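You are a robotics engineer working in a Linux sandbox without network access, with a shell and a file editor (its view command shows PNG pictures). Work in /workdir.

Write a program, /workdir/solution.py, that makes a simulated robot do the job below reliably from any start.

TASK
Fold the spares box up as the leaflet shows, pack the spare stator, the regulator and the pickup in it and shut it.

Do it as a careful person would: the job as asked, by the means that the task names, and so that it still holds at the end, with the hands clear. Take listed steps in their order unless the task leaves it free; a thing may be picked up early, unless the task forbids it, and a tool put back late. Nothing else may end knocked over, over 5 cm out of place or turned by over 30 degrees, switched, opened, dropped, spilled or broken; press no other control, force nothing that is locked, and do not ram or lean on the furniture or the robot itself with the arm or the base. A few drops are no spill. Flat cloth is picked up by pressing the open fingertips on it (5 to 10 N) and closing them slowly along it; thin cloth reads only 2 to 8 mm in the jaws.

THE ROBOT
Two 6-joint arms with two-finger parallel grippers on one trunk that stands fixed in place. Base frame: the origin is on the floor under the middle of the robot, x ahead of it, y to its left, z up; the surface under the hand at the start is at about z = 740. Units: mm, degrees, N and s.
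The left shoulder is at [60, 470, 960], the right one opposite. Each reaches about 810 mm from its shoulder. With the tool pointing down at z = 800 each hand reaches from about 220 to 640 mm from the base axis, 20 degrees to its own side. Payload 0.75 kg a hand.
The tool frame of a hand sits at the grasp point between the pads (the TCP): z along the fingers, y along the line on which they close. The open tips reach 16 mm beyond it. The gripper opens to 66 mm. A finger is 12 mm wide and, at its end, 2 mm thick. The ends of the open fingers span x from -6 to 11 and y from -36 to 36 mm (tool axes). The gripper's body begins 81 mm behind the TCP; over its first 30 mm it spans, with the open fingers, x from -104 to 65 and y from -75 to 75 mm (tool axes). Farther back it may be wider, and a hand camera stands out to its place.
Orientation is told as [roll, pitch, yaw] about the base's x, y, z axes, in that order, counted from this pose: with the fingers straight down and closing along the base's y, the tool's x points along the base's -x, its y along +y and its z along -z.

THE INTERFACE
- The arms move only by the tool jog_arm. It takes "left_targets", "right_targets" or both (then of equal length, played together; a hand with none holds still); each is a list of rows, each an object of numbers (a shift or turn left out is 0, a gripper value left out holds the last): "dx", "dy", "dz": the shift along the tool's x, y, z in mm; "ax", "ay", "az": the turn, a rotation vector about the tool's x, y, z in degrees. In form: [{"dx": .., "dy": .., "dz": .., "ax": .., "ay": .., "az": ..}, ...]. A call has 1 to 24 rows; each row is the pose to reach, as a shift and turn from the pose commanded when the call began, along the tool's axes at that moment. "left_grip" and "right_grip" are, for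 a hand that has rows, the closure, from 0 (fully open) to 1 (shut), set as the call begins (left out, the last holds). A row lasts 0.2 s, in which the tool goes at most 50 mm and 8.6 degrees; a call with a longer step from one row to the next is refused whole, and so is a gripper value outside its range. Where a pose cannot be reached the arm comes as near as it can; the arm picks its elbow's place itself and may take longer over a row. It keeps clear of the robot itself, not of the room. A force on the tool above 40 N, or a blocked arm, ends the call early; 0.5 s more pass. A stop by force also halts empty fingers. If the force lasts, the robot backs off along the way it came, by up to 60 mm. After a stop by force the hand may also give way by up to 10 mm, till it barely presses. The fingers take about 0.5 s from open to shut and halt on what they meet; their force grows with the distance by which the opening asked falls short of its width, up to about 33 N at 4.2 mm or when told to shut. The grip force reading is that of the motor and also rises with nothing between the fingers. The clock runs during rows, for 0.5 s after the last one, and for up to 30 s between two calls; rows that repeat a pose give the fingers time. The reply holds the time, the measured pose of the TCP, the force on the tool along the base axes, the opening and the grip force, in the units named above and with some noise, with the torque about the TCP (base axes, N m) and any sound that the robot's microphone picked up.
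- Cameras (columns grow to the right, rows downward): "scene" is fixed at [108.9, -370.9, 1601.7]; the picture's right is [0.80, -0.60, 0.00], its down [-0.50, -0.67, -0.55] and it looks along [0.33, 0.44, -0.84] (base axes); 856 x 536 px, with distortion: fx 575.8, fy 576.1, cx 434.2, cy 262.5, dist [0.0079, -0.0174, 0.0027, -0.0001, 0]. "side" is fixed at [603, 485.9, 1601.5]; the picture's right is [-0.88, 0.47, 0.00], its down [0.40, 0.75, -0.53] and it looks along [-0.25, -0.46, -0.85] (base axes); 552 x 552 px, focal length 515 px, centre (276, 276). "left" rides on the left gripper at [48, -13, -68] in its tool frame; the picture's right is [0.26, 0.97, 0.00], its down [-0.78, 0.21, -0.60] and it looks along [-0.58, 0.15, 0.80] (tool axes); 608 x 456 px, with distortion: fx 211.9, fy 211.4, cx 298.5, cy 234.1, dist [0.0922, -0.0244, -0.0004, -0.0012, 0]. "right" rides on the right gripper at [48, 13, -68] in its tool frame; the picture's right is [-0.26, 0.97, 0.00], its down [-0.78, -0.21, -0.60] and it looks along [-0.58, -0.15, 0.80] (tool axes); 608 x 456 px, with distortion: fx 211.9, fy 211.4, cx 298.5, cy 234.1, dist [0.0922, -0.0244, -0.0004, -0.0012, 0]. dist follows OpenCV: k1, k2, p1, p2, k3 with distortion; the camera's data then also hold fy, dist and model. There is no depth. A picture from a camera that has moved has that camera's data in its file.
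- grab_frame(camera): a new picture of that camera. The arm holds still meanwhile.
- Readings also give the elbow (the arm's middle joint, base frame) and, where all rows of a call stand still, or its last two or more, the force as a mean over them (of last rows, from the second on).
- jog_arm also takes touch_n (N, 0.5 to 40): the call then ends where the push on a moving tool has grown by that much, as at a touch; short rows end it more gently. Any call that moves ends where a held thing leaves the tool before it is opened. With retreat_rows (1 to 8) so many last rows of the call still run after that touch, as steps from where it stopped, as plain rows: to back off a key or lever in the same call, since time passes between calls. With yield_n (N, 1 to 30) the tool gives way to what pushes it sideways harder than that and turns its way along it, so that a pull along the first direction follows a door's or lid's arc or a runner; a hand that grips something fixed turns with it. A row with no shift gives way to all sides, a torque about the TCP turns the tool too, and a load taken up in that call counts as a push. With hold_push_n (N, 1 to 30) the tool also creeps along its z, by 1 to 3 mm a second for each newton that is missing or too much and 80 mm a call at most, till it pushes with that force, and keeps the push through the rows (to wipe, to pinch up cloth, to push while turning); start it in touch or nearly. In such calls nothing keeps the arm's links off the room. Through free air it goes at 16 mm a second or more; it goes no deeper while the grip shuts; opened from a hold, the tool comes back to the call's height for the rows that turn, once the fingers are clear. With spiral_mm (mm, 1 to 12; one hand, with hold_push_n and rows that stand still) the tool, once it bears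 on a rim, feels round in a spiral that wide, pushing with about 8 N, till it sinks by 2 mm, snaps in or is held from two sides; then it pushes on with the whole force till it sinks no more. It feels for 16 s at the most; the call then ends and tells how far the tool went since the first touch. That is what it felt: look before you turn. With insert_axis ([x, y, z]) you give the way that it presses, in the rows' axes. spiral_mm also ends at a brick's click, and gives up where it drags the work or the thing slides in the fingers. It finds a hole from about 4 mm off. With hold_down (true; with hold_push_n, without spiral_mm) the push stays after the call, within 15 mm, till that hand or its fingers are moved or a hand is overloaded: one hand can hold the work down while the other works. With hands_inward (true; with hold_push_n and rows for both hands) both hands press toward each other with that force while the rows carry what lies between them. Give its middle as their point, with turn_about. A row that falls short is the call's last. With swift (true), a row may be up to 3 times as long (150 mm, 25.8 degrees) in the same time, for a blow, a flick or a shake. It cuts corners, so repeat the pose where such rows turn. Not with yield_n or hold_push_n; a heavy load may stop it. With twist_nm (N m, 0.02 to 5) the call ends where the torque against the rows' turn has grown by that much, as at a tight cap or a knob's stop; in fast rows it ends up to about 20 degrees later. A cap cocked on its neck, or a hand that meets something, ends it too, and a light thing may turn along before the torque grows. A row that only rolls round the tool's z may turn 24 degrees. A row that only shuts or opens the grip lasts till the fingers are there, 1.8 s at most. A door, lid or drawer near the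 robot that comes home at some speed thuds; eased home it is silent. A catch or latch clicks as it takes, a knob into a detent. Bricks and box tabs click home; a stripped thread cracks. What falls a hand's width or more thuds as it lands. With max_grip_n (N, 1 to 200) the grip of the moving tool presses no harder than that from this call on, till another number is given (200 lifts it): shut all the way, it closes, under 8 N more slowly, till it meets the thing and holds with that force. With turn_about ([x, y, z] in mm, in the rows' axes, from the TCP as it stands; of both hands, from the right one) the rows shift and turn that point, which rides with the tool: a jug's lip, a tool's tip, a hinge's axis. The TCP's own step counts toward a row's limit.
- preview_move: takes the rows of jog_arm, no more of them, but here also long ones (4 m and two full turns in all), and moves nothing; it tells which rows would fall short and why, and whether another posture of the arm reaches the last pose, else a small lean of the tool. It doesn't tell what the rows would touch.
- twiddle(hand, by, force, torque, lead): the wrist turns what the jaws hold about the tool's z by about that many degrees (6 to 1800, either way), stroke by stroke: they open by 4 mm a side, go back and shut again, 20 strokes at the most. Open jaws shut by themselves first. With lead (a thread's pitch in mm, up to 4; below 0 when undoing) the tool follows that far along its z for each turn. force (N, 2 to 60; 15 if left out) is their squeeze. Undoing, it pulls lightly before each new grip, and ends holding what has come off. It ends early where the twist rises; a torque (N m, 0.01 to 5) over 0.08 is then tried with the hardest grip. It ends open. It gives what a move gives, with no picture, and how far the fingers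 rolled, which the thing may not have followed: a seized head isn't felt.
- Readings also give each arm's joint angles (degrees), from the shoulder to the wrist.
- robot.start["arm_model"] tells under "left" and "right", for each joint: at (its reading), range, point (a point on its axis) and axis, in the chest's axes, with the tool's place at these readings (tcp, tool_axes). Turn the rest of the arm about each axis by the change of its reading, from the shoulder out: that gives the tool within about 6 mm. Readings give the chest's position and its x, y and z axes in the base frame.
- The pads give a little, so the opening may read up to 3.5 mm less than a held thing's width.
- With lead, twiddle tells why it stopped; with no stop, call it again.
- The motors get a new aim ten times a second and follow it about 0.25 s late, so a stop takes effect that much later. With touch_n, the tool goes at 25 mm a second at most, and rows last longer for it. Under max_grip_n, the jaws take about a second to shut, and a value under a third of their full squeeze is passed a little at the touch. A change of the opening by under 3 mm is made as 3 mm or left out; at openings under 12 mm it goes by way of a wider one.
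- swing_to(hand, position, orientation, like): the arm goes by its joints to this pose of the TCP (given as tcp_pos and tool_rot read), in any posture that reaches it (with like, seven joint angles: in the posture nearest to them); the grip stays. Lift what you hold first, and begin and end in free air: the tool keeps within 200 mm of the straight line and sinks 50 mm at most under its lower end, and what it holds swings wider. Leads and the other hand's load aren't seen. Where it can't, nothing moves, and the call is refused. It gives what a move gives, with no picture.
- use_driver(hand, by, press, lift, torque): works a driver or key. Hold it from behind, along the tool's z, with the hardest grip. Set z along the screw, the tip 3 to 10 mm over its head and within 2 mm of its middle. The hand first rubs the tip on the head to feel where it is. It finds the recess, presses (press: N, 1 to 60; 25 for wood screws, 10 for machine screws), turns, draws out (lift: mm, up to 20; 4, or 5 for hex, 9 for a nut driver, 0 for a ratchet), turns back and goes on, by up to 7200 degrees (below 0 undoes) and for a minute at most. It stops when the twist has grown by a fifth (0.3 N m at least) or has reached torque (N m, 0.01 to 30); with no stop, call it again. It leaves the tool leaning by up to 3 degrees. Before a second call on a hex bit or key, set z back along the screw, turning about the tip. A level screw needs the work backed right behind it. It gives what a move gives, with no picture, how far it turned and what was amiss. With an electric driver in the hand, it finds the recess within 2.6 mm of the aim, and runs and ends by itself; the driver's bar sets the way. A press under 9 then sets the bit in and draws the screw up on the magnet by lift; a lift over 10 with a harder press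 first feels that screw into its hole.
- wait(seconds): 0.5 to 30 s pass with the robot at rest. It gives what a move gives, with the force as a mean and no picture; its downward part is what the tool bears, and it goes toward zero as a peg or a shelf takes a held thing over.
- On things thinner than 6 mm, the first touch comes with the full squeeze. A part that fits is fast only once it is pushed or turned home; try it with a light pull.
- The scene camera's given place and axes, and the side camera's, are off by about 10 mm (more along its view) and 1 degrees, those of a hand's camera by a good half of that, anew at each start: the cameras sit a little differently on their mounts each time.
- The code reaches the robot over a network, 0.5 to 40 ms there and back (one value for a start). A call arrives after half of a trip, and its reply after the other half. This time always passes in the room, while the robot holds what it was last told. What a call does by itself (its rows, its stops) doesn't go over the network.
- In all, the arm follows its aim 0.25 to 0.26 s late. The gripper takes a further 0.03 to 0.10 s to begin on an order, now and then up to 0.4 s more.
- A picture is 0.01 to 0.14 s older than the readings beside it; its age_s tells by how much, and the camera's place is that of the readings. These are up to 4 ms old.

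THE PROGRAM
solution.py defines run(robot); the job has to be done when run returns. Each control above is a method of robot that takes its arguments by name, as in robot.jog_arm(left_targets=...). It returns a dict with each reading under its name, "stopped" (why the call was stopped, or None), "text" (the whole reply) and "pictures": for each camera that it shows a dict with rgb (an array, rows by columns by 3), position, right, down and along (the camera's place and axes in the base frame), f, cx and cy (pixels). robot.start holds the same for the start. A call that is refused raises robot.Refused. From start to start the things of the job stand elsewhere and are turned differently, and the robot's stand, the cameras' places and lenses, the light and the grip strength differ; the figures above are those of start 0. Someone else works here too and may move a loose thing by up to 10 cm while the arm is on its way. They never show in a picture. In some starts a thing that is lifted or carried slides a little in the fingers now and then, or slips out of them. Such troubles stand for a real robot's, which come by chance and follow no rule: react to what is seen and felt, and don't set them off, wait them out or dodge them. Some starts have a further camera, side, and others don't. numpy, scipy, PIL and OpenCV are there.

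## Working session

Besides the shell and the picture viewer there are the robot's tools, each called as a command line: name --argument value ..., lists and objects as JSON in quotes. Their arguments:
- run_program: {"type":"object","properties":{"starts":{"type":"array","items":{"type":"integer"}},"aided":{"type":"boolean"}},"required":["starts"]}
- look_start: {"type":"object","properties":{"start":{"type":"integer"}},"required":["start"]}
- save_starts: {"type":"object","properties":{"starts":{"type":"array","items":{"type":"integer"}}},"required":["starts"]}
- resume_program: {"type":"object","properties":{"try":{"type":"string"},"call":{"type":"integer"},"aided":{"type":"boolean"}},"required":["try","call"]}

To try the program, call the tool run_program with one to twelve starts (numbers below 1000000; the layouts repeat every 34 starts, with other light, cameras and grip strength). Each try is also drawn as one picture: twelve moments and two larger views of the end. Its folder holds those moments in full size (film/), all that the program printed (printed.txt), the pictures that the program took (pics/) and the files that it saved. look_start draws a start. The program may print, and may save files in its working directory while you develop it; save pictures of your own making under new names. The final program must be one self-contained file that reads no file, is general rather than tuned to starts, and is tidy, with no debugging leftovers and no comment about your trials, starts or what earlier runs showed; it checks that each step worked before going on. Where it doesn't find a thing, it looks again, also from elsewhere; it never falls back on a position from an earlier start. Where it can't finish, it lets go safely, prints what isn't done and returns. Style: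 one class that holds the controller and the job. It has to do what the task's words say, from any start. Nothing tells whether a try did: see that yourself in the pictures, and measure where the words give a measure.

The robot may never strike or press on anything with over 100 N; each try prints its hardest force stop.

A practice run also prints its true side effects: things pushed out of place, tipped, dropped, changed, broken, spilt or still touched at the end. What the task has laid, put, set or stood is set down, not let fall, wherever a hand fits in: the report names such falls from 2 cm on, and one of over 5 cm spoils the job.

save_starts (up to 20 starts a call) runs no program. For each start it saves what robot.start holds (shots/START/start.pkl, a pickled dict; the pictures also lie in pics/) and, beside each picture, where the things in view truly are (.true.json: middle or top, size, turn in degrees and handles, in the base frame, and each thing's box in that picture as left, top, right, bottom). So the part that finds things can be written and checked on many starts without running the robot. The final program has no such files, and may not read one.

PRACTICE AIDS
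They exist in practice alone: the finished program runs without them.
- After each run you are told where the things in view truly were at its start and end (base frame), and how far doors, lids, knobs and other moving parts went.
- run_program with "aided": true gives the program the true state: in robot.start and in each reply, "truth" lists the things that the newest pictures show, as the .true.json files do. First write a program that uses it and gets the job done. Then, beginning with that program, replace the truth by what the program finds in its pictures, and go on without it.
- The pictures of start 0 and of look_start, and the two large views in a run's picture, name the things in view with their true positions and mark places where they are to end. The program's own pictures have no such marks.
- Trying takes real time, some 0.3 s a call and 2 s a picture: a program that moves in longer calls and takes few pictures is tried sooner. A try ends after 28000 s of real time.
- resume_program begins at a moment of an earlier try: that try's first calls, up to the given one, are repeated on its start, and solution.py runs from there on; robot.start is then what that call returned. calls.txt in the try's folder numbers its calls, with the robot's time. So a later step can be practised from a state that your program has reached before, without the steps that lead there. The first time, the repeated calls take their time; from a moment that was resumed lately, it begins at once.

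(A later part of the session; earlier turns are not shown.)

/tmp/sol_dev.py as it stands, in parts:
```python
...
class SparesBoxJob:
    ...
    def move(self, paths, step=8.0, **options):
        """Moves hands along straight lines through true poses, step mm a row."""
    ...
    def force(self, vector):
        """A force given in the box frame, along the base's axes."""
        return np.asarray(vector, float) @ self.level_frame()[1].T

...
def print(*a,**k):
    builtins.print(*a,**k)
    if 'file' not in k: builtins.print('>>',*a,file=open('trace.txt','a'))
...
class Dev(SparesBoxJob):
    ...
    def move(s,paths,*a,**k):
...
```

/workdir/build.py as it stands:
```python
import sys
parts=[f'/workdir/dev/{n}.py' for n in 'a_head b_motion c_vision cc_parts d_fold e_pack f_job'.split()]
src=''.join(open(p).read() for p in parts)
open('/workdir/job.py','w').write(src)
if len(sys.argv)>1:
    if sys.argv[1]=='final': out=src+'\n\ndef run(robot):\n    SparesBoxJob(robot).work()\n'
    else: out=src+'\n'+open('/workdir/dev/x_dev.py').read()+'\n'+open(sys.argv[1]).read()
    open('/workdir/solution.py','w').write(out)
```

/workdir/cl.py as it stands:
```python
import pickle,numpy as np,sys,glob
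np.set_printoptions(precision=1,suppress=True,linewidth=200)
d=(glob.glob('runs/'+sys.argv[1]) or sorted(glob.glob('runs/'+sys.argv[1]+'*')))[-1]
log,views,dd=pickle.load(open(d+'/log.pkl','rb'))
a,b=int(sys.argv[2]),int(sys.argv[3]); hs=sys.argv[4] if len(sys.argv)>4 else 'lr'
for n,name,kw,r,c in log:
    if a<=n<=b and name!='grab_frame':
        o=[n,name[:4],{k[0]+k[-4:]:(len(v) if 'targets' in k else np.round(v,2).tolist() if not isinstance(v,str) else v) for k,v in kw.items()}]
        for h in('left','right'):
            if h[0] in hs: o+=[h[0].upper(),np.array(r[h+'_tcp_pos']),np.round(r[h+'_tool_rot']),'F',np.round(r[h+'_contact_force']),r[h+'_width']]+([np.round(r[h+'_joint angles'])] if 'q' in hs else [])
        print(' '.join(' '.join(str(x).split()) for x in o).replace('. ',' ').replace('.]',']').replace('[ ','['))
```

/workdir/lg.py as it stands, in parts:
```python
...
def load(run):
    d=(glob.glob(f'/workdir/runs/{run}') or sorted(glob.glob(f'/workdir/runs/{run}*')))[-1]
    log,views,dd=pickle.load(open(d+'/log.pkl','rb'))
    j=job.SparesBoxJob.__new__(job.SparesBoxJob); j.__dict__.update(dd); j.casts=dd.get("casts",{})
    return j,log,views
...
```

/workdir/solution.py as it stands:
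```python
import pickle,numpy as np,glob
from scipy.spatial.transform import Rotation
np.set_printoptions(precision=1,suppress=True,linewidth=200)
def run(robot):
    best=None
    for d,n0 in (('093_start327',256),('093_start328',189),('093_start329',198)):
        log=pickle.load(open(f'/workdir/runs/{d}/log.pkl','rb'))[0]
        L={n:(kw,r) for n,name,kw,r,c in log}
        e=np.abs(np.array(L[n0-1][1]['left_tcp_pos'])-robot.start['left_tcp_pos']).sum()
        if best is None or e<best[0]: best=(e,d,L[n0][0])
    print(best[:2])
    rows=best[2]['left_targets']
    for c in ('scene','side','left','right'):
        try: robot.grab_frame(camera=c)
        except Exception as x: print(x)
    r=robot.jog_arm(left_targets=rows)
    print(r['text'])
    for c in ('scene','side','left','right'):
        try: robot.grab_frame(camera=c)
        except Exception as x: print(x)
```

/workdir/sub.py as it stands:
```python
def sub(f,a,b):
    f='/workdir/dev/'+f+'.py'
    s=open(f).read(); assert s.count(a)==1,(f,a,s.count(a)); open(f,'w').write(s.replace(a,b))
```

resume_program --try "093_start327" --call 255

```text
start 327: the program ran to its end; ended at 351 s after 9 calls; force stops 0; side effects: kit box is still touched; kit box left side is still touched; picture: runs/094_start327/film.png
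truly, at the start (base frame, mm): spares box middle [342.0, 137.0, 741.0], turned 7.0 degrees; spare stator middle [545.0, -172.0, 753.0], turned 39.0 degrees; spares box inside top [341.0, 139.0, 743.0], turned 7.0 degrees; regulator middle [364.0, -158.0, 751.0], turned 154.0 degrees; pickup middle [423.0, -306.0, 750.0], turned 137.0 degrees; spares box front wall middle [355.0, 36.0, 741.0], turned to -0.0 degrees (shut 90.0, open 0.0); spares box left side middle [220.0, 121.0, 741.0], turned to 0.0 degrees (shut 90.0, open 0.0); spares box back wall middle [328.0, 238.0, 741.0], turned to -0.0 degrees (shut 90.0, open 0.0); spares box wall top middle [359.0, 7.0, 741.0], turned to -0.0 degrees (shut 90.0, open 0.0); spares box right side middle [463.0, 153.0, 741.0], turned to 0.0 degrees (shut 90.0, open 0.0); spares box left front ear middle [234.0, 20.0, 741.0], turned to -0.0 degrees (shut 90.0, open 0.0); spares box inner wall middle [362.0, -21.0, 741.0], turned to -0.0 degrees (shut 90.0, open 0.0); spares box left back ear middle [207.0, 222.0, 741.0], turned to 0.0 degrees (shut 90.0, open 0.0); spares box right front ear middle [476.0, 51.0, 741.0], turned to -0.0 degrees (shut 90.0, open 0.0); spares box right back ear middle [449.0, 254.0, 741.0], turned to 0.0 degrees (shut 90.0, open 0.0); spares box lid middle [316.0, 335.0, 741.0], turned to 0.0 degrees (shut 90.0, open 0.0)
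truly, at the end (base frame, mm): spares box middle [400.0, 11.0, 741.0], turned 3.0 degrees; spare stator middle [547.0, -263.0, 753.0], turned 29.0 degrees; spares box inside top [400.0, 13.0, 743.0], turned 3.0 degrees; regulator middle [315.0, -263.0, 751.0], turned 155.0 degrees; pickup middle [423.0, -306.0, 750.0], turned 137.0 degrees; spares box left side middle [279.0, 5.0, 749.0], turned to 16.8 degrees (shut 90.0, open 0.0); spares box right side middle [497.0, 16.0, 767.0], turned to 90.0 degrees (shut 90.0, open 0.0); spares box left back ear middle [274.0, 106.0, 749.0], turned to 0.3 degrees (shut 90.0, open 0.0); spares box front wall middle [405.0, -91.0, 742.0], turned to 0.1 degrees (shut 90.0, open 0.0); spares box back wall middle [395.0, 113.0, 741.0], turned to 0.1 degrees (shut 90.0, open 0.0); spares box right front ear middle [520.0, -79.0, 767.0], turned to -40.4 degrees (shut 90.0, open 0.0); spares box wall top middle [407.0, -120.0, 742.0], turned to 0.3 degrees (shut 90.0, open 0.0); spares box right back ear middle [510.0, 112.0, 767.0], turned to -40.4 degrees (shut 90.0, open 0.0); spares box left front ear middle [285.0, -98.0, 749.0], turned to 0.1 degrees (shut 90.0, open 0.0); spares box inner wall middle [408.0, -148.0, 742.0], turned to -0.0 degrees (shut 90.0, open 0.0); spares box left lid wing middle [279.0, 207.0, 742.0], turned to 0.5 degrees (shut 90.0, open 0.0)
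truly, parts that move: spares box front wall turns from 90 (shut) to 0 (open) degrees: -0 at the start, -0.1 to 0.3 on the way, 0.1 at the end; spares box left side turns from 90 (shut) to 0 (open) degrees: 0 at the start, 0 to 43.5 on the way, 16.8 at the end; spares box back wall turns from 90 (shut) to 0 (open) degrees: -0 at the start, -0 to 0.2 on the way, 0.1 at the end; spares box wall top turns from 90 (shut) to 0 (open) degrees: -0 at the start, -0 to 0.7 on the way, 0.3 at the end; spares box right side turns from 90 (shut) to 0 (open) degrees: 0 at the start, 0 to 161.5 on the way, 90 at the end; spares box left front ear turns from 90 (shut) to 0 (open) degrees: -0 at the start, -0 to 0.1 on the way, 0.1 at the end; spares box inner wall turns from 90 (shut) to 0 (open) degrees: -0 at the start, -0 to -0 on the way, -0 at the end; spares box left back ear turns from 90 (shut) to 0 (open) degrees: 0 at the start, 0 to 0.4 on the way, 0.3 at the end
(np.float64(0.4000000000000199), '093_start327')
time_s: 350.8
left_tcp_pos: [287.5, 40.0, 760.3]
left_tool_rot: [-8.3, 19.8, 90.1]
left_contact_force: [-10.0, 6.3, 6.3]
left_torque: [-0.09, 0.19, -0.24]
left_width: 66.0
left_grasp_force: 0.3
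left_joint angles: [61.3, 34.4, 0.0, 105.1, 5.8, 19.3, 147.8]
left_elbow: [165.2, 277.9, 1174.1]
right_tcp_pos: [430.6, 3.1, 763.1]
right_tool_rot: [-0.5, -26.2, 95.2]
right_contact_force: [6.4, 7.6, 26.8]
right_torque: [0.01, 0.83, -0.19]
right_width: 64.9
right_grasp_force: 0.0
right_joint angles: [45.6, 53.8, 0.0, 65.5, 27.3, 46.0, -66.1]
right_elbow: [253.9, -272.2, 1089.0]
left joints allow a turn about the tool's z of: [320.0, -30.0]
chest position: [-0.4, -0.0, 960.0]
chest axes: [[1.0, 0.0, 0.0005], [0.0, 1.0, -0.0002], [-0.0005, 0.0002, 1.0]]
```

```bash
cd /workdir && cp /tmp/sol_dev.py solution.py; for r in 093_start334 089_start249 093_start333; do echo == $r; grep -B8 "^[0-9]* *# .*passed its limit" runs/$r/trace.txt | cut -c1-170 | head -9; done
```

```text
== 093_start334
388    fold_ear:1125<turn_in:1615 r tip [ 122.1 -106.8   40.6] miss [-0.2  0.3 -1.6] F [ 0. -0.  1.] w 35.9
391    fold_ear:1130<turn_in:1615 r tip [ 87.5 -32.5  40.3] miss [ 2.9 -0.3 -0.3] F [-6. -6.  2.] w 2.0
392    fold_ear:1131<turn_in:1615 r tip [ 58.  -70.9  43.5] miss [ 1.6 -2.3  0.3] F [ 5.  7. -3.] w 2.0
394    fold_ear:1135<turn_in:1615 r tip [  59.5 -137.4   99.8] miss [ 0.1 -0.8 -1. ] F [ 4.  4. -1.] w 36.0
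398 L turn_in:1616<attempt:1737  4 494 0.6 [338.7  20.1   0.4] [338.0, 16.0] 0.0 front ear+=87/87 side+=88/89
398 ===== 10 turn the ears in ('front ear-',) 519.9 15:03
400    bear:972<drag:1004 l tip [ -2.9 151.1   7.4] miss [ 0.4 -0.1 -0.6] F [ 1. -3.  8.] w 65.8
401    bear:975<drag:1004 l tip [ -3.1 151.5   7.2] miss [ 0.7 -0.5 -0.4] F [ 1. -5. 14.] w 65.5
402    # ['stops so far: 1, the hardest at 40 N', 'stopped in row 3 (left hand): the force on the tool passed its limit at 40 N (the readings are from after the stop); th
== 089_start249
300 L fold_ear:1120<turn_in:1612  2 241 0.8 [343.5  19.6   2.8] [347.0, 14.0] 2.0 front ear+=-29/-31 side+=90/90
301    fold_ear:1122<turn_in:1612 r tip [ 120.2 -108.1   42.7] miss [-3.2 -1.7 -3.7] F [ 1. -1.  1.] w 35.8
305    fold_ear:1127<turn_in:1612 r tip [ 90.4 -36.6  40. ] miss [-0.   3.9 -0. ] F [ -7. -11.   4.] w 2.2
306    fold_ear:1128<turn_in:1612 r tip [ 62.3 -73.3  42.7] miss [-2.9  0.2  1.1] F [ 6.  5. -3.] w 2.0
308    fold_ear:1132<turn_in:1612 r tip [  60.6 -136.4  100.8] miss [-1.2 -1.7 -2. ] F [ 4.  2. -1.] w 36.0
312 L turn_in:1613<attempt:1734  4 704 0.75 [347.5  17.9   3.4] [351.0, 14.0] 3.0 front ear+=87/86 side+=90/90
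312 ===== 10 turn the ears in ('front ear-',) 454.9 21:21
314    bear:969<drag:1001 l tip [  0.4 149.5   5.3] miss [-0.2 -0.2  0.1] F [-4.  2. 16.] w 66.0
315    # ['stops so far: 1, the hardest at 40 N', 'stopped in row 3 (left hand): the force on the tool passed its limit at 40 N (the readings are from after the stop); th
== 093_start333
297 L hold:988<turn_in:1611  2 491 0.82 [341.2  20.3  -0.1] [340.0, 19.0] 0.0 
298    touch_down:959<hold:989 l tip [ -2.  149.   15.2] miss [2.1 1.1 0.5] F [-2.  1.  2.] w 65.8
299    touch_down:962<hold:989 l tip [ -0.5 150.2   6.3] miss [ 0.7 -0.   1.4] F [-2.  2.  6.] w 65.9
300    touch_down:962<hold:989 l tip [  0.2 149.    6. ] miss [-0.   1.1 -2.3] F [-5.  6. 15.] w 65.9
301    bear:972<hold:990 l tip [  0.3 148.8   6. ] miss [ 0.1  0.3 -0. ] F [-3.  0. 18.] w 66.0
302    bear:972<turn_in:1614 l tip [  0.3 148.7   6. ] miss [ 0.2  0.2 -0. ] F [-4.  4. 18.] w 66.0
307 L fold_ear:1123<turn_in:1615  2 236 0.72 [341.4  19.9   0.1] [341.0, 17.0] 0.0 front ear+=-40/-39 side+=90/90
308    fold_ear:1125<turn_in:1615 r tip [ 123.4 -105.5   40. ] miss [ 0.   0.  -1.1] F [1. 1. 2.] w 35.9
309    # ['stops so far: 1, the hardest at 40 N', 'stopped in row 1 (left hand): the force on the tool passed its limit at 40 N (the readings are from after the stop); th
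```

```bash
cd /workdir && python3 cl.py 093_start334 399 403 lq | cut -c1-200; python3 cl.py 089_start249 313 316 lq | cut -c1-200;  python3 cl.py 093_start333 301 310 lrq | cut -c1-260; python3 - <<'E'
import pickle,numpy as np
np.set_printoptions(precision=1,suppress=True,linewidth=200)
for d,n0 in(('093_start334',402),('089_start249',315),('093_start333',309)):
  log=pickle.load(open(f'/workdir/runs/{d}/log.pkl','rb'))[0]
  for n,name,kw,r,c in log:
    if n==n0:
        for k,v in kw.items():
            print(d,k); print(np.array([list(x.values()) for x in v])[:5] if 'targ' in k else v)
        print(r['left_torque'])
E
```

```text
399 jog_ {'rgets': 13} L [343.9 176 764.1] [1 -28 -88] F [0 -3 18] 65.7 [36 27 0 123 64 23 -110]
400 jog_ {'lgets': 2} L [343.4 176.2 764.6] [1 -28 -88] F [1 -3 8] 65.8 [36 27 0 123 63 24 -110]
401 jog_ {'lgets': 2} L [343.1 176.6 764.4] [1 -28 -88] F [1 -5 14] 65.5 [36 27 0 123 63 24 -110]
402 jog_ {'lgets': 7} L [347 175.5 764.4] [1 -28 -88] F [2 1 4] 66.0 [35 28 0 122 62 25 -109]
403 swin {'hhand': 'right', 'ption': [341.9, -303.3, 930.6], 'otion': [2.0, 4.0, -5.3], 'llike': [28.2, 0.9, 0.0, 114.6, 4.3, 66.8, 31.8]} L [347 175.5 764.5] [1 -28 -88] F [2 0 3] 66.0 [35 28 0 122 6
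313 jog_ {'rgets': 14} L [351.3 170.2 764.5] [1 -30 -83] F [-3 2 17] 66.0 [36 28 0 122 69 23 -110]
314 jog_ {'lgets': 2} L [351.4 170.2 764.5] [0 -30 -83] F [-4 1 16] 66.0 [36 28 0 122 68 22 -109]
315 jog_ {'lgets': 7} L [354.4 169.1 765.2] [0 -30 -83] F [0 1 5] 66.0 [36 28 0 121 67 23 -108]
316 swin {'hhand': 'right', 'ption': [350.7, -302.1, 930.0], 'otion': [0.7, 0.1, 4.1], 'llike': [29.6, 0.9, 0.0, 114.6, 0.8, 64.3, 25.1]} L [354.7 168.9 765.3] [0 -30 -83] F [1 -0 2] 66.0 [36 28 0 121
301 jog_ {'lgets': 2} L [348.4 175.8 765.1] [-1 -30 -87] F [-2 0 18] 66.0 [34 28 0 122 65 26 -112] R [350.5 -303.6 927.1] [-1 1 91] F [2 1 -1] 65.9 [31 1 0 115 -1 64 -60]
302 jog_ {'lgets': 2} L [348.4 175.7 765.1] [-1 -30 -87] F [-4 4 18] 66.0 [34 28 0 121 65 27 -111] R [350.5 -303.7 927.2] [-1 1 91] F [2 1 -1] 65.9 [30 1 0 115 -1 64 -60]
303 jog_ {'rgets': 1, 'rgrip': 0.45} L [348.4 175.6 765.1] [-1 -30 -87] F [-2 5 21] 66.0 [34 28 0 121 65 27 -112] R [349.8 -304.3 927.2] [-1 1 91] F [2 0 -1] 35.9 [30 1 0 115 -2 64 -60]
304 jog_ {'rgets': 18} L [348.5 175.7 765.1] [-1 -30 -87] F [-2 4 21] 66.0 [34 28 0 122 65 26 -112] R [464 -85.4 841.8] [-1 1 101] F [-5 -5 0] 35.9 [44 49 0 54 -2 76 -57]
305 jog_ {'rgets': 1} L [348.5 175.7 765.1] [-1 -30 -87] F [-2 4 21] 66.0 [34 28 0 122 65 26 -112] R [464.3 -84.7 840.6] [-1 1 101] F [-0 1 1] 35.9 [44 49 0 54 -2 76 -57]
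308 jog_ {'rgets': 7} L [348.5 175.7 765.1] [-1 -30 -87] F [-3 4 21] 66.0 [34 28 0 122 65 26 -112] R [465.7 -82.9 793.3] [-1 1 102] F [1 1 2] 35.9 [44 53 0 56 -2 70 -58]
309 jog_ {'rgets': 1, 'rgrip': 1.0} L [349.7 175.5 765.6] [-0 -30 -87] F [1 2 4] 65.9 [34 28 0 121 65 26 -112] R [464.3 -82.7 792.7] [-1 1 103] F [1 -0 2] 1.9 [44 53 0 56 -1 70 -58]
310 jog_ {'rgets': 1, 'rgrip': 0.73} L [349.6 175.5 765.7] [-0 -30 -87] F [-0 1 4] 65.9 [34 28 0 121 65 26 -112] R [464.6 -82.6 792.8] [-1 1 103] F [3 2 0] 17.9 [44 53 0 56 -1 70 -58]
093_start334 left_targets
[[-3.8 27.3 -5.5 -2.7 -1.3 -2.3]
 [-3.1 34.5 -5.8 -2.8 -1.3 -2.4]
 [-2.4 41.6 -6.1 -2.9 -1.2 -2.5]
 [-1.7 48.8 -6.5 -3.  -1.2 -2.5]
 [-1.  55.9 -6.8 -3.  -1.1 -2.6]]
[0.07, 0.24, -0.11]
089_start249 left_targets
[[ 3.  21.3 -4.5 -1.8 -0.3 -1.1]
 [ 3.4 28.7 -4.7 -1.7 -0.4 -0.8]
 [ 3.8 36.1 -4.8 -1.5 -0.4 -0.5]
 [ 4.2 43.5 -4.9 -1.4 -0.4 -0.2]
 [ 4.7 50.9 -5.  -1.3 -0.5  0.1]]
[0.03, 0.23, -0.17]
093_start333 right_targets
[[ 0.  0.  0. -0.  0. -0.]]
093_start333 right_grip
1.0
[0.05, 0.19, -0.08]
```

```bash
cd /workdir && cat > solution.py <<'E'
import pickle,numpy as np,glob
np.set_printoptions(precision=1,suppress=True,linewidth=200)
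def run(robot):
    best=None
    for d,n0 in (('093_start334',402),('089_start249',315),('093_start333',309),('093_start328',189),('093_start329',198)):
        log=pickle.load(open(f'/workdir/runs/{d}/log.pkl','rb'))[0]
        L={n:(kw,r) for n,name,kw,r,c in log}
        e=np.abs(np.array(L[n0-1][1]['left_tcp_pos'])-robot.start['left_tcp_pos']).sum()
        if best is None or e<best[0]: best=(e,d,L[n0][0])
    print(best[:2])
    r=robot.jog_arm(**best[2])
    print(r['stopped'],r['left_tcp_pos'],r['left_contact_force'],r['right_contact_force'])
E
```

```text
(no output)
```

resume_program --try "093_start334" --call 401

```text
start 334: the program ran to its end; ended at 529 s after 1 calls; force stops 0; side effects: kit box lid is still touched; picture: runs/095_start334/film.png
truly, at the start (base frame, mm): spares box middle [417.0, 54.0, 741.0], turned 37.0 degrees; spare stator middle [587.0, -237.0, 753.0], turned -157.0 degrees; spares box inside top [416.0, 55.0, 743.0], turned 37.0 degrees; regulator middle [433.0, -309.0, 751.0], turned 101.0 degrees; pickup middle [294.0, -228.0, 750.0], turned 107.0 degrees; spares box back wall middle [355.0, 135.0, 741.0], turned to -0.0 degrees (shut 90.0, open 0.0); spares box left back ear middle [258.0, 61.0, 741.0], turned to 0.0 degrees (shut 90.0, open 0.0); spares box left side middle [319.0, -20.0, 741.0], turned to 0.0 degrees (shut 90.0, open 0.0); spares box lid middle [296.0, 213.0, 741.0], turned to -0.0 degrees (shut 90.0, open 0.0); spares box left lid wing middle [205.0, 148.0, 741.0], turned to 0.0 degrees (shut 90.0, open 0.0); spares box right back ear middle [452.0, 208.0, 741.0], turned to 0.0 degrees (shut 90.0, open 0.0); spares box right side middle [514.0, 127.0, 741.0], turned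 to -0.0 degrees (shut 90.0, open 0.0); spares box front wall middle [478.0, -28.0, 741.0], turned to -0.0 degrees (shut 90.0, open 0.0); spares box right lid wing middle [383.0, 282.0, 741.0], turned to 0.0 degrees (shut 90.0, open 0.0); spares box left front ear middle [381.0, -102.0, 741.0], turned to -0.0 degrees (shut 90.0, open 0.0); spares box wall top middle [496.0, -51.0, 741.0], turned to -0.0 degrees (shut 90.0, open 0.0)
truly, at the end (base frame, mm): spares box middle [384.0, 19.0, 742.0], turned -1.0 degrees; spare stator middle [587.0, -237.0, 753.0], turned -157.0 degrees; spares box inside top [384.0, 21.0, 743.0], turned -1.0 degrees; regulator middle [433.0, -309.0, 751.0], turned 101.0 degrees; pickup middle [294.0, -228.0, 750.0], turned 107.0 degrees; spares box lid middle [390.0, 218.0, 741.0], turned to 0.1 degrees (shut 90.0, open 0.0); spares box back wall middle [387.0, 121.0, 741.0], turned to -0.1 degrees (shut 90.0, open 0.0); spares box left back ear middle [318.0, 95.0, 768.0], turned to 88.6 degrees (shut 90.0, open 0.0); spares box right back ear middle [455.0, 91.0, 767.0], turned to 88.2 degrees (shut 90.0, open 0.0); spares box left lid wing middle [278.0, 224.0, 742.0], turned to 1.0 degrees (shut 90.0, open 0.0); spares box right lid wing middle [501.0, 219.0, 742.0], turned to 0.4 degrees (shut 90.0, open 0.0); spares box lid flap middle [392.0, 311.0, 742.0], turned to 0.8 degrees (shut 90.0, open 0.0); spares box left side middle [287.0, 22.0, 767.0], turned to 88.9 degrees (shut 90.0, open 0.0); spares box right side middle [481.0, 17.0, 767.0], turned to 89.1 degrees (shut 90.0, open 0.0); spares box right front ear middle [450.0, -57.0, 768.0], turned to 86.7 degrees (shut 90.0, open 0.0); spares box inner wall middle [380.0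, -140.0, 742.0], turned to 0.6 degrees (shut 90.0, open 0.0)
truly, parts that move: spares box back wall turns from 90 (shut) to 0 (open) degrees: -0 at the start, -1.6 to 0.7 on the way, -0.1 at the end; spares box left back ear turns from 90 (shut) to 0 (open) degrees: 0 at the start, -78.9 to 162.5 on the way, 88.6 at the end; spares box left side turns from 90 (shut) to 0 (open) degrees: 0 at the start, 0 to 161.3 on the way, 88.9 at the end; spares box lid turns from 90 (shut) to 0 (open) degrees: -0 at the start, -0.1 to 2.3 on the way, 0.1 at the end; spares box left lid wing turns from 90 (shut) to 0 (open) degrees: 0 at the start, 0 to 1 on the way, 1 at the end; spares box right back ear turns from 90 (shut) to 0 (open) degrees: 0 at the start, -78 to 163.1 on the way, 88.2 at the end; spares box right side turns from 90 (shut) to 0 (open) degrees: -0 at the start, -0 to 161 on the way, 89.1 at the end; spares box front wall turns from 90 (shut) to 0 (open) degrees: -0 at the start, -2.9 to 0.5 on the way, 0.4 at the end
(np.float64(0.399999999999892), '093_start334')
None [393.9, 180.6, 765.1] [-9.2, 1.0, 17.2] [2.0, 2.6, -0.5]
```

```bash
cd /workdir && PYTHONPATH=. python3 - <<'E'
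from sub import sub
sub('d_fold','''        self.move({hand: [start] * 2}, step=3, push={hand: self.force(-5 * out)})
''','''        self.move({hand: [(start[0] + self.force(gap * out), start[1]) for gap in (5, 2, 0, 0, 0)]},
                  push={hand: self.force(np.outer((0, 1, 2, 3.5, 5), -out))})
''')
E
cat dev/g0.py; python3 build.py dev/g0.py
```

```text
FILM=(); CAMS=('left',); PATIENCE=4
def run(robot):
    Dev(robot).go()
```

run_program --starts '[336,337,338,339,340,341,342,343,344,345,346,347]' --aided true

```text
start 336: the program ran to its end; ended at 1064 s after 747 calls; force stops 1, the hardest at 40 N; side effects: none; picture: runs/096_start336/film.png
truly, at the start (base frame, mm): spares box middle [381.0, -17.0, 741.0], turned 35.0 degrees; spare stator middle [502.0, -373.0, 753.0], turned 78.0 degrees; spares box inside top [380.0, -16.0, 743.0], turned 35.0 degrees; regulator middle [294.0, -235.0, 751.0], turned -1.0 degrees; pickup middle [337.0, -368.0, 750.0], turned 32.0 degrees; spares box left back ear middle [223.0, -4.0, 741.0], turned to 0.0 degrees (shut 90.0, open 0.0); spares box left side middle [282.0, -88.0, 741.0], turned to 0.0 degrees (shut 90.0, open 0.0); spares box back wall middle [322.0, 66.0, 741.0], turned to -0.0 degrees (shut 90.0, open 0.0); spares box left lid wing middle [173.0, 84.0, 741.0], turned to 0.0 degrees (shut 90.0, open 0.0); spares box lid middle [266.0, 146.0, 741.0], turned to -0.0 degrees (shut 90.0, open 0.0); spares box left front ear middle [341.0, -171.0, 741.0], turned to -0.0 degrees (shut 90.0, open 0.0); spares box front wall middle [440.0, -101.0, 741.0], turned to -0.0 degrees (shut 90.0, open 0.0); spares box right back ear middle [422.0, 136.0, 741.0], turned to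 0.0 degrees (shut 90.0, open 0.0); spares box wall top middle [457.0, -124.0, 741.0], turned to -0.0 degrees (shut 90.0, open 0.0); spares box right side middle [481.0, 53.0, 741.0], turned to 0.0 degrees (shut 90.0, open 0.0); spares box inner wall middle [473.0, -148.0, 741.0], turned to -0.0 degrees (shut 90.0, open 0.0)
truly, at the end (base frame, mm): spares box middle [390.0, -85.0, 741.0], turned 1.0 degrees; spares box inside top [390.0, -83.0, 743.0], turned 1.0 degrees; spares box wall top middle [391.0, -158.0, 793.0], turned to 80.7 degrees (shut 90.0, open 0.0); spares box front wall middle [391.0, -162.0, 767.0], turned to 89.5 degrees (shut 90.0, open 0.0); spares box lid flap middle [391.0, -150.0, 774.0], turned to 87.9 degrees (shut 90.0, open 0.0); spares box inner wall middle [391.0, -155.0, 769.0], turned to 98.4 degrees (shut 90.0, open 0.0); spares box lid middle [390.0, -78.0, 794.0], turned to 91.6 degrees (shut 90.0, open 0.0); spares box left lid wing middle [298.0, -82.0, 774.0], turned to 89.0 degrees (shut 90.0, open 0.0); spares box left side middle [294.0, -86.0, 767.0], turned to 89.5 degrees (shut 90.0, open 0.0); spares box right lid wing middle [483.0, -80.0, 774.0], turned to 89.0 degrees (shut 90.0, open 0.0); spares box right side middle [487.0, -84.0, 767.0], turned to 89.5 degrees (shut 90.0, open 0.0); spares box back wall middle [390.0, -7.0, 767.0], turned to 87.4 degrees (shut 90.0, open 0.0)
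truly, parts that move: spares box left back ear turns from 90 (shut) to 0 (open) degrees: 0 at the start, -77.9 to 162.4 on the way, 89.4 at the end; spares box left side turns from 90 (shut) to 0 (open) degrees: 0 at the start, 0 to 161 on the way, 89.5 at the end; spares box back wall turns from 90 (shut) to 0 (open) degrees: -0 at the start, -3.2 to 90.5 on the way, 87.4 at the end; spares box left lid wing turns from 90 (shut) to 0 (open) degrees: 0 at the start, 0 to 172 on the way, 89 at the end; spares box lid turns from 90 (shut) to 0 (open) degrees: -0 at the start, -0.2 to 92.5 on the way, 91.6 at the end; spares box left front ear turns from 90 (shut) to 0 (open) degrees: -0 at the start, -78 to 162.4 on the way, 89.6 at the end; spares box front wall turns from 90 (shut) to 0 (open) degrees: -0 at the start, -3.7 to 90.6 on the way, 89.5 at the end; spares box right back ear turns from 90 (shut) to 0 (open) degrees: 0 at the start, -78.8 to 164.8 on the way, 89.4 at the end
Trying to turn the ears in: stopped in row 6 (left hand): the force on the tool passed its limit at 40 N (the readings are from after the stop); the commanded pose is now the measured one.
DONE 747

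start 337: the program ran to its end; ended at 1021 s after 734 calls; force stops 0; side effects: none; picture: runs/096_start337/film.png
truly, at the start (base frame, mm): spares box middle [402.0, 1.0, 741.0], turned -8.0 degrees; spare stator middle [501.0, -254.0, 753.0], turned 130.0 degrees; spares box inside top [402.0, 3.0, 743.0], turned -8.0 degrees; regulator middle [375.0, -245.0, 751.0], turned -80.0 degrees; pickup middle [308.0, -364.0, 750.0], turned -131.0 degrees; spares box left side middle [281.0, 18.0, 741.0], turned to 0.0 degrees (shut 90.0, open 0.0); spares box left front ear middle [266.0, -83.0, 741.0], turned to -0.0 degrees (shut 90.0, open 0.0); spares box inner wall middle [379.0, -157.0, 741.0], turned to -0.0 degrees (shut 90.0, open 0.0); spares box left back ear middle [295.0, 119.0, 741.0], turned to 0.0 degrees (shut 90.0, open 0.0); spares box front wall middle [387.0, -100.0, 741.0], turned to -0.0 degrees (shut 90.0, open 0.0); spares box wall top middle [383.0, -129.0, 741.0], turned to -0.0 degrees (shut 90.0, open 0.0); spares box back wall middle [416.0, 102.0, 741.0], turned to -0.0 degrees (shut 90.0, open 0.0); spares box left lid wing middle [320.0, 217.0, 741.0], turned to 0.0 degrees (shut 90.0, open 0.0); spares box right side middle [523.0, -16.0, 741.0], turned to 0.0 degrees (shut 90.0, open 0.0); spares box lid middle [430.0, 198.0, 741.0], turned to 0.0 degrees (shut 90.0, open 0.0); spares box right front ear middle [508.0, -118.0, 741.0], turned to -0.0 degrees (shut 90.0, open 0.0)
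truly, at the end (base frame, mm): spares box middle [389.0, -86.0, 741.0], turned 0.0 degrees; spares box inside top [389.0, -84.0, 743.0], turned 0.0 degrees; spares box wall top middle [389.0, -159.0, 793.0], turned to 80.0 degrees (shut 90.0, open 0.0); spares box front wall middle [389.0, -163.0, 767.0], turned to 89.5 degrees (shut 90.0, open 0.0); spares box lid flap middle [389.0, -151.0, 774.0], turned to 87.9 degrees (shut 90.0, open 0.0); spares box inner wall middle [389.0, -155.0, 769.0], turned to 99.1 degrees (shut 90.0, open 0.0); spares box lid middle [389.0, -79.0, 794.0], turned to 91.6 degrees (shut 90.0, open 0.0); spares box left lid wing middle [296.0, -83.0, 774.0], turned to 89.1 degrees (shut 90.0, open 0.0); spares box left side middle [292.0, -86.0, 767.0], turned to 89.9 degrees (shut 90.0, open 0.0); spares box right lid wing middle [481.0, -81.0, 774.0], turned to 89.4 degrees (shut 90.0, open 0.0); spares box right side middle [485.0, -85.0, 767.0], turned to 89.9 degrees (shut 90.0, open 0.0); spares box back wall middle [388.0, -8.0, 767.0], turned to 87.4 degrees (shut 90.0, open 0.0); leaflet middle [679.0, 42.0, 873.0], turned -97.0 degrees; nozzle middle [410.0, -695.0, 764.0], turned 90.0 degrees; nozzle cap middle [326.0, -704.0, 757.0], turned 93.0 degrees
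truly, parts that move: spares box left side turns from 90 (shut) to 0 (open) degrees: 0 at the start, 0 to 161.8 on the way, 89.9 at the end; spares box left front ear turns from 90 (shut) to 0 (open) degrees: -0 at the start, -78.9 to 162.4 on the way, 89.6 at the end; spares box inner wall turns from 90 (shut) to 0 (open) degrees: -0 at the start, -0 to 110.7 on the way, 99.1 at the end; spares box left back ear turns from 90 (shut) to 0 (open) degrees: 0 at the start, -78.9 to 163.4 on the way, 89.4 at the end; spares box front wall turns from 90 (shut) to 0 (open) degrees: -0 at the start, -2.6 to 90.5 on the way, 89.5 at the end; spares box wall top turns from 90 (shut) to 0 (open) degrees: -0 at the start, -0.6 to 98.4 on the way, 80 at the end; spares box back wall turns from 90 (shut) to 0 (open) degrees: -0 at the start, -2.6 to 90.5 on the way, 87.4 at the end; spares box left lid wing turns from 90 (shut) to 0 (open) degrees: 0 at the start, 0 to 172 on the way, 89.1 at the end
DONE 734

start 338: the program ran to its end; ended at 971 s after 691 calls; force stops 0; side effects: none; picture: runs/096_start338/film.png
truly, at the start (base frame, mm): spares box middle [305.0, 21.0, 741.0], turned 2.0 degrees; spare stator middle [473.0, -271.0, 753.0], turned 83.0 degrees; spares box inside top [305.0, 23.0, 743.0], turned 2.0 degrees; regulator middle [317.0, -230.0, 751.0], turned 177.0 degrees; pickup middle [316.0, -378.0, 750.0], turned -56.0 degrees; spares box inner wall middle [312.0, -138.0, 741.0], turned to -0.0 degrees (shut 90.0, open 0.0); spares box left side middle [183.0, 16.0, 741.0], turned to 0.0 degrees (shut 90.0, open 0.0); spares box front wall middle [309.0, -81.0, 741.0], turned to -0.0 degrees (shut 90.0, open 0.0); spares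 box back wall middle [301.0, 123.0, 741.0], turned to -0.0 degrees (shut 90.0, open 0.0); spares box wall top middle [311.0, -110.0, 741.0], turned to -0.0 degrees (shut 90.0, open 0.0); spares box left back ear middle [179.0, 118.0, 741.0], turned to 0.0 degrees (shut 90.0, open 0.0); spares box left front ear middle [187.0, -86.0, 741.0], turned to -0.0 degrees (shut 90.0, open 0.0); spares box right side middle [427.0, 26.0, 741.0], turned to 0.0 degrees (shut 90.0, open 0.0); spares box right back ear middle [423.0, 128.0, 741.0], turned to 0.0 degrees (shut 90.0, open 0.0); spares box right front ear middle [431.0, -76.0, 741.0], turned to -0.0 degrees (shut 90.0, open 0.0); spares box lid middle [297.0, 220.0, 741.0], turned to 0.0 degrees (shut 90.0, open 0.0)
truly, at the end (base frame, mm): spares box middle [377.0, -84.0, 741.0], turned 1.0 degrees; spares box inside top [377.0, -83.0, 743.0], turned 1.0 degrees; spares box wall top middle [379.0, -158.0, 793.0], turned to 80.1 degrees (shut 90.0, open 0.0); spares box front wall middle [379.0, -161.0, 767.0], turned to 89.5 degrees (shut 90.0, open 0.0); spares box lid flap middle [379.0, -150.0, 773.0], turned to 87.7 degrees (shut 90.0, open 0.0); spares box inner wall middle [379.0, -154.0, 769.0], turned to 99.0 degrees (shut 90.0, open 0.0); spares box lid middle [377.0, -77.0, 793.0], turned to 92.0 degrees (shut 90.0, open 0.0); spares box left lid wing middle [285.0, -83.0, 774.0], turned to 88.5 degrees (shut 90.0, open 0.0); spares box left side middle [281.0, -87.0, 767.0], turned to 89.9 degrees (shut 90.0, open 0.0); spares box right lid wing middle [470.0, -78.0, 774.0], turned to 89.2 degrees (shut 90.0, open 0.0); spares box right side middle [474.0, -82.0, 767.0], turned to 89.8 degrees (shut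 90.0, open 0.0); spares box back wall middle [376.0, -7.0, 767.0], turned to 87.5 degrees (shut 90.0, open 0.0); leaflet middle [620.0, 28.0, 873.0], turned -90.0 degrees; nozzle middle [360.0, -695.0, 764.0], turned 90.0 degrees
truly, parts that move: spares box inner wall turns from 90 (shut) to 0 (open) degrees: -0 at the start, -0 to 110.9 on the way, 99 at the end; spares box left side turns from 90 (shut) to 0 (open) degrees: 0 at the start, 0 to 161.7 on the way, 89.9 at the end; spares box front wall turns from 90 (shut) to 0 (open) degrees: -0 at the start, -2.4 to 90.6 on the way, 89.5 at the end; spares box back wall turns from 90 (shut) to 0 (open) degrees: -0 at the start, -5.2 to 90.5 on the way, 87.5 at the end; spares box wall top turns from 90 (shut) to 0 (open) degrees: -0 at the start, -0.6 to 98.4 on the way, 80.1 at the end; spares box left back ear turns from 90 (shut) to 0 (open) degrees: 0 at the start, -78.9 to 162.4 on the way, 89.5 at the end; spares box left front ear turns from 90 (shut) to 0 (open) degrees: -0 at the start, -78.9 to 164.3 on the way, 89.6 at the end; spares box right side turns from 90 (shut) to 0 (open) degrees: 0 at the start, 0 to 161.1 on the way, 89.8 at the end
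DONE 691

start 339: the program ran to its end; ended at 1183 s after 847 calls; force stops 0; side effects: none; picture: runs/096_start339/film.png
truly, at the start (base frame, mm): spares box middle [462.0, 182.0, 741.0], turned -10.0 degrees; spare stator middle [611.0, -156.0, 753.0], turned 25.0 degrees; spares box inside top [463.0, 184.0, 743.0], turned -10.0 degrees; regulator middle [451.0, -85.0, 751.0], turned 62.0 degrees; pickup middle [326.0, -34.0, 750.0], turned 108.0 degrees; spares box inner wall middle [434.0, 25.0, 741.0], turned to -0.0 degrees (shut 90.0, open 0.0); spares box wall top middle [439.0, 53.0, 741.0], turned to -0.0 degrees (shut 90.0, open 0.0); spares box left front ear middle [324.0, 103.0, 741.0], turned to -0.0 degrees (shut 90.0, open 0.0); spares box left side middle [342.0, 204.0, 741.0], turned to 0.0 degrees (shut 90.0, open 0.0); spares box front wall middle [444.0, 82.0, 741.0], turned to -0.0 degrees (shut 90.0, open 0.0); spares box left back ear middle [361.0, 304.0, 741.0], turned to 0.0 degrees (shut 90.0, open 0.0); spares box right front ear middle [564.0, 60.0, 741.0], turned to -0.0 degrees (shut 90.0, open 0.0); spares box back wall middle [481.0, 283.0, 741.0], turned to -0.0 degrees (shut 90.0, open 0.0); spares box left lid wing middle [389.0, 401.0, 741.0], turned to 0.0 degrees (shut 90.0, open 0.0); spares box right side middle [583.0, 160.0, 741.0], turned to 0.0 degrees (shut 90.0, open 0.0); spares box lid middle [498.0, 378.0, 741.0], turned to 0.0 degrees (shut 90.0, open 0.0)
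truly, at the end (base frame, mm): spares box middle [392.0, -76.0, 741.0], turned 1.0 degrees; spares box inside top [392.0, -74.0, 743.0], turned 1.0 degrees; spares box wall top middle [394.0, -149.0, 793.0], turned to 80.1 degrees (shut 90.0, open 0.0); spares box front wall middle [394.0, -153.0, 767.0], turned to 89.5 degrees (shut 90.0, open 0.0); spares box lid flap middle [394.0, -141.0, 774.0], turned to 88.0 degrees (shut 90.0, open 0.0); spares box inner wall middle [394.0, -146.0, 769.0], turned to 99.0 degrees (shut 90.0, open 0.0); spares box lid middle [392.0, -69.0, 794.0], turned to 91.6 degrees (shut 90.0, open 0.0); spares box left lid wing middle [300.0, -74.0, 774.0], turned to 89.3 degrees (shut 90.0, open 0.0); spares box left side middle [296.0, -78.0, 767.0], turned to 89.9 degrees (shut 90.0, open 0.0); spares box right lid wing middle [485.0, -70.0, 774.0], turned to 89.0 degrees (shut 90.0, open 0.0); spares box right side middle [489.0, -74.0, 767.0], turned to 89.9 degrees (shut 90.0, open 0.0); nozzle cap middle [360.0, -554.0, 757.0], turned 90.0 degrees; nozzle cap middle [426.0, -554.0, 757.0], turned 93.0 degrees; spares box back wall middle [391.0, 2.0, 767.0], turned to 87.4 degrees (shut 90.0, open 0.0); nozzle middle [510.0, -545.0, 764.0], turned 90.0 degrees; nozzle middle [510.0, -595.0, 764.0], turned 90.0 degrees
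truly, parts that move: spares box inner wall turns from 90 (shut) to 0 (open) degrees: -0 at the start, -0 to 110.7 on the way, 99 at the end; spares box wall top turns from 90 (shut) to 0 (open) degrees: -0 at the start, -0.6 to 98.5 on the way, 80.1 at the end; spares box left front ear turns from 90 (shut) to 0 (open) degrees: -0 at the start, -77.9 to 163.6 on the way, 89.6 at the end; spares box left side turns from 90 (shut) to 0 (open) degrees: 0 at the start, 0 to 160.9 on the way, 89.9 at the end; spares box front wall turns from 90 (shut) to 0 (open) degrees: -0 at the start, -1.5 to 90.6 on the way, 89.5 at the end; spares box left back ear turns from 90 (shut) to 0 (open) degrees: 0 at the start, -77.9 to 162.7 on the way, 89.4 at the end; spares box right front ear turns from 90 (shut) to 0 (open) degrees: -0 at the start, -78.9 to 163.2 on the way, 89.6 at the end; spares box back wall turns from 90 (shut) to 0 (open) degrees: -0 at the start, -3.7 to 90.5 on the way, 87.4 at the end
DONE 847

start 340: the program ran to its end; ended at 1103 s after 771 calls; force stops 0; side effects: none; picture: runs/096_start340/film.png
truly, at the start (base frame, mm): spares box middle [370.0, 78.0, 741.0], turned 12.0 degrees; spare stator middle [426.0, -232.0, 753.0], turned 127.0 degrees; spares box inside top [370.0, 80.0, 743.0], turned 12.0 degrees; regulator middle [302.0, -238.0, 751.0], turned -168.0 degrees; pickup middle [546.0, -205.0, 750.0], turned -178.0 degrees; spares box front wall middle [392.0, -22.0, 741.0], turned to -0.0 degrees (shut 90.0, open 0.0); spares box left side middle [251.0, 53.0, 741.0], turned to 0.0 degrees (shut 90.0, open 0.0); spares box wall top middle [398.0, -50.0, 741.0], turned to -0.0 degrees (shut 90.0, open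 0.0); spares box back wall middle [349.0, 178.0, 741.0], turned to -0.0 degrees (shut 90.0, open 0.0); spares box left front ear middle [273.0, -47.0, 741.0], turned to -0.0 degrees (shut 90.0, open 0.0); spares box inner wall middle [404.0, -78.0, 741.0], turned to -0.0 degrees (shut 90.0, open 0.0); spares box right side middle [490.0, 104.0, 741.0], turned to 0.0 degrees (shut 90.0, open 0.0); spares box left back ear middle [230.0, 152.0, 741.0], turned to 0.0 degrees (shut 90.0, open 0.0); spares box right front ear middle [511.0, 4.0, 741.0], turned to -0.0 degrees (shut 90.0, open 0.0); spares box right back ear middle [468.0, 204.0, 741.0], turned to 0.0 degrees (shut 90.0, open 0.0); spares box lid middle [329.0, 273.0, 741.0], turned to 0.0 degrees (shut 90.0, open 0.0)
truly, at the end (base frame, mm): spares box middle [395.0, -78.0, 741.0], turned 1.0 degrees; spares box inside top [395.0, -77.0, 743.0], turned 1.0 degrees; spares box wall top middle [396.0, -152.0, 793.0], turned to 80.2 degrees (shut 90.0, open 0.0); spares box front wall middle [397.0, -155.0, 767.0], turned to 89.5 degrees (shut 90.0, open 0.0); spares box inner wall middle [396.0, -148.0, 769.0], turned to 98.9 degrees (shut 90.0, open 0.0); spares box lid flap middle [396.0, -144.0, 772.0], turned to 87.4 degrees (shut 90.0, open 0.0); spares box lid middle [395.0, -71.0, 793.0], turned to 92.2 degrees (shut 90.0, open 0.0); spares box left lid wing middle [302.0, -77.0, 773.0], turned to 88.5 degrees (shut 90.0, open 0.0); spares box left side middle [298.0, -81.0, 767.0], turned to 89.9 degrees (shut 90.0, open 0.0); spares box right lid wing middle [487.0, -72.0, 773.0], turned to 88.6 degrees (shut 90.0, open 0.0); spares box right side middle [491.0, -76.0, 767.0], turned to 89.8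 degrees (shut 90.0, open 0.0); spares box back wall middle [393.0, -1.0, 767.0], turned to 87.5 degrees (shut 90.0, open 0.0); leaflet middle [675.0, 235.0, 873.0], turned -85.0 degrees; nozzle middle [410.0, -645.0, 764.0], turned 90.0 degrees; nozzle cap middle [326.0, -654.0, 757.0], turned 93.0 degrees; nozzle cap middle [260.0, -654.0, 757.0], turned 90.0 degrees
truly, parts that move: spares box front wall turns from 90 (shut) to 0 (open) degrees: -0 at the start, -2.4 to 90.6 on the way, 89.5 at the end; spares box left side turns from 90 (shut) to 0 (open) degrees: 0 at the start, 0 to 161.9 on the way, 89.9 at the end; spares box wall top turns from 90 (shut) to 0 (open) degrees: -0 at the start, -0.6 to 98.4 on the way, 80.2 at the end; spares box back wall turns from 90 (shut) to 0 (open) degrees: -0 at the start, -4.8 to 90.5 on the way, 87.5 at the end; spares box left front ear turns from 90 (shut) to 0 (open) degrees: -0 at the start, -78.9 to 164.1 on the way, 89.6 at the end; spares box inner wall turns from 90 (shut) to 0 (open) degrees: -0 at the start, -0 to 111.2 on the way, 98.9 at the end; spares box right side turns from 90 (shut) to 0 (open) degrees: 0 at the start, 0 to 161.3 on the way, 89.8 at the end; spares box left back ear turns from 90 (shut) to 0 (open) degrees: 0 at the start, -78.9 to 163.7 on the way, 89.4 at the end
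Trying to move the stator out of the way: the jaws missed the stator.
DONE 771

start 341: the program ran to its end; ended at 1083 s after 770 calls; force stops 0; side effects: none; picture: runs/096_start341/film.png
truly, at the start (base frame, mm): spares box middle [404.0, 87.0, 741.0], turned 31.0 degrees; spare stator middle [603.0, -244.0, 753.0], turned 18.0 degrees; spares box inside top [403.0, 89.0, 743.0], turned 31.0 degrees; regulator middle [363.0, -229.0, 751.0], turned 75.0 degrees; pickup middle [431.0, -190.0, 750.0], turned -81.0 degrees; spares box left side middle [299.0, 24.0, 741.0], turned to 0.0 degrees (shut 90.0, open 0.0); spares box back wall middle [351.0, 175.0, 741.0], turned to -0.0 degrees (shut 90.0, open 0.0); spares box left back ear middle [247.0, 111.0, 741.0], turned to 0.0 degrees (shut 90.0, open 0.0); spares box left front ear middle [353.0, -64.0, 741.0], turned to -0.0 degrees (shut 90.0, open 0.0); spares box front wall middle [457.0, -1.0, 741.0], turned to -0.0 degrees (shut 90.0, open 0.0); spares box wall top middle [472.0, -25.0, 741.0], turned to -0.0 degrees (shut 90.0, open 0.0); spares box right side middle [509.0, 150.0, 741.0], turned to -0.0 degrees (shut 90.0, open 0.0); spares box lid middle [301.0, 258.0, 741.0], turned to -0.0 degrees (shut 90.0, open 0.0); spares box left lid wing middle [204.0, 203.0, 741.0], turned to 0.0 degrees (shut 90.0, open 0.0); spares box inner wall middle [486.0, -50.0, 741.0], turned to -0.0 degrees (shut 90.0, open 0.0); spares box right back ear middle [456.0, 237.0, 741.0], turned to 0.0 degrees (shut 90.0, open 0.0)
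truly, at the end (base frame, mm): spares box middle [393.0, -81.0, 741.0], turned 1.0 degrees; spares box inside top [393.0, -80.0, 743.0], turned 1.0 degrees; spares box wall top middle [395.0, -155.0, 793.0], turned to 79.6 degrees (shut 90.0, open 0.0); spares box front wall middle [395.0, -158.0, 767.0], turned to 89.5 degrees (shut 90.0, open 0.0); spares box lid flap middle [394.0, -147.0, 774.0], turned to 88.2 degrees (shut 90.0, open 0.0); spares box inner wall middle [395.0, -151.0, 769.0], turned to 99.4 degrees (shut 90.0, open 0.0); spares box lid middle [393.0, -74.0, 794.0], turned to 91.3 degrees (shut 90.0, open 0.0); spares box left lid wing middle [301.0, -80.0, 775.0], turned to 89.3 degrees (shut 90.0, open 0.0); spares box left side middle [297.0, -83.0, 767.0], turned to 90.0 degrees (shut 90.0, open 0.0); spares box right lid wing middle [485.0, -76.0, 775.0], turned to 89.3 degrees (shut 90.0, open 0.0); spares box right side middle [490.0, -80.0, 767.0], turned to 89.6 degrees (shut 90.0, open 0.0); spares box back wall middle [392.0, -4.0, 767.0], turned to 87.4 degrees (shut 90.0, open 0.0); nozzle cap middle [376.0, -654.0, 757.0], turned 93.0 degrees; nozzle cap middle [310.0, -654.0, 757.0], turned 90.0 degrees; nozzle middle [460.0, -645.0, 764.0], turned 90.0 degrees; leaflet middle [757.0, 216.0, 873.0], turned -90.0 degrees
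truly, parts that move: spares box left side turns from 90 (shut) to 0 (open) degrees: 0 at the start, 0 to 161.9 on the way, 90 at the end; spares box back wall turns from 90 (shut) to 0 (open) degrees: -0 at the start, -2.2 to 90.5 on the way, 87.4 at the end; spares box left back ear turns from 90 (shut) to 0 (open) degrees: 0 at the start, -78.9 to 163.1 on the way, 89.5 at the end; spares box left front ear turns from 90 (shut) to 0 (open) degrees: -0 at the start, -78.8 to 163.3 on the way, 89.6 at the end; spares box front wall turns from 90 (shut) to 0 (open) degrees: -0 at the start, -2.9 to 90.6 on the way, 89.5 at the end; spares box wall top turns from 90 (shut) to 0 (open) degrees: -0 at the start, -0.7 to 98.5 on the way, 79.6 at the end; spares box right side turns from 90 (shut) to 0 (open) degrees: -0 at the start, -0 to 161 on the way, 89.6 at the end; spares box lid turns from 90 (shut) to 0 (open) degrees: -0 at the start, -0.5 to 92.2 on the way, 91.3 at the end
DONE 770

start 342: the program ran to its end; ended at 1068 s after 757 calls; force stops 0; side effects: none; picture: runs/096_start342/film.png
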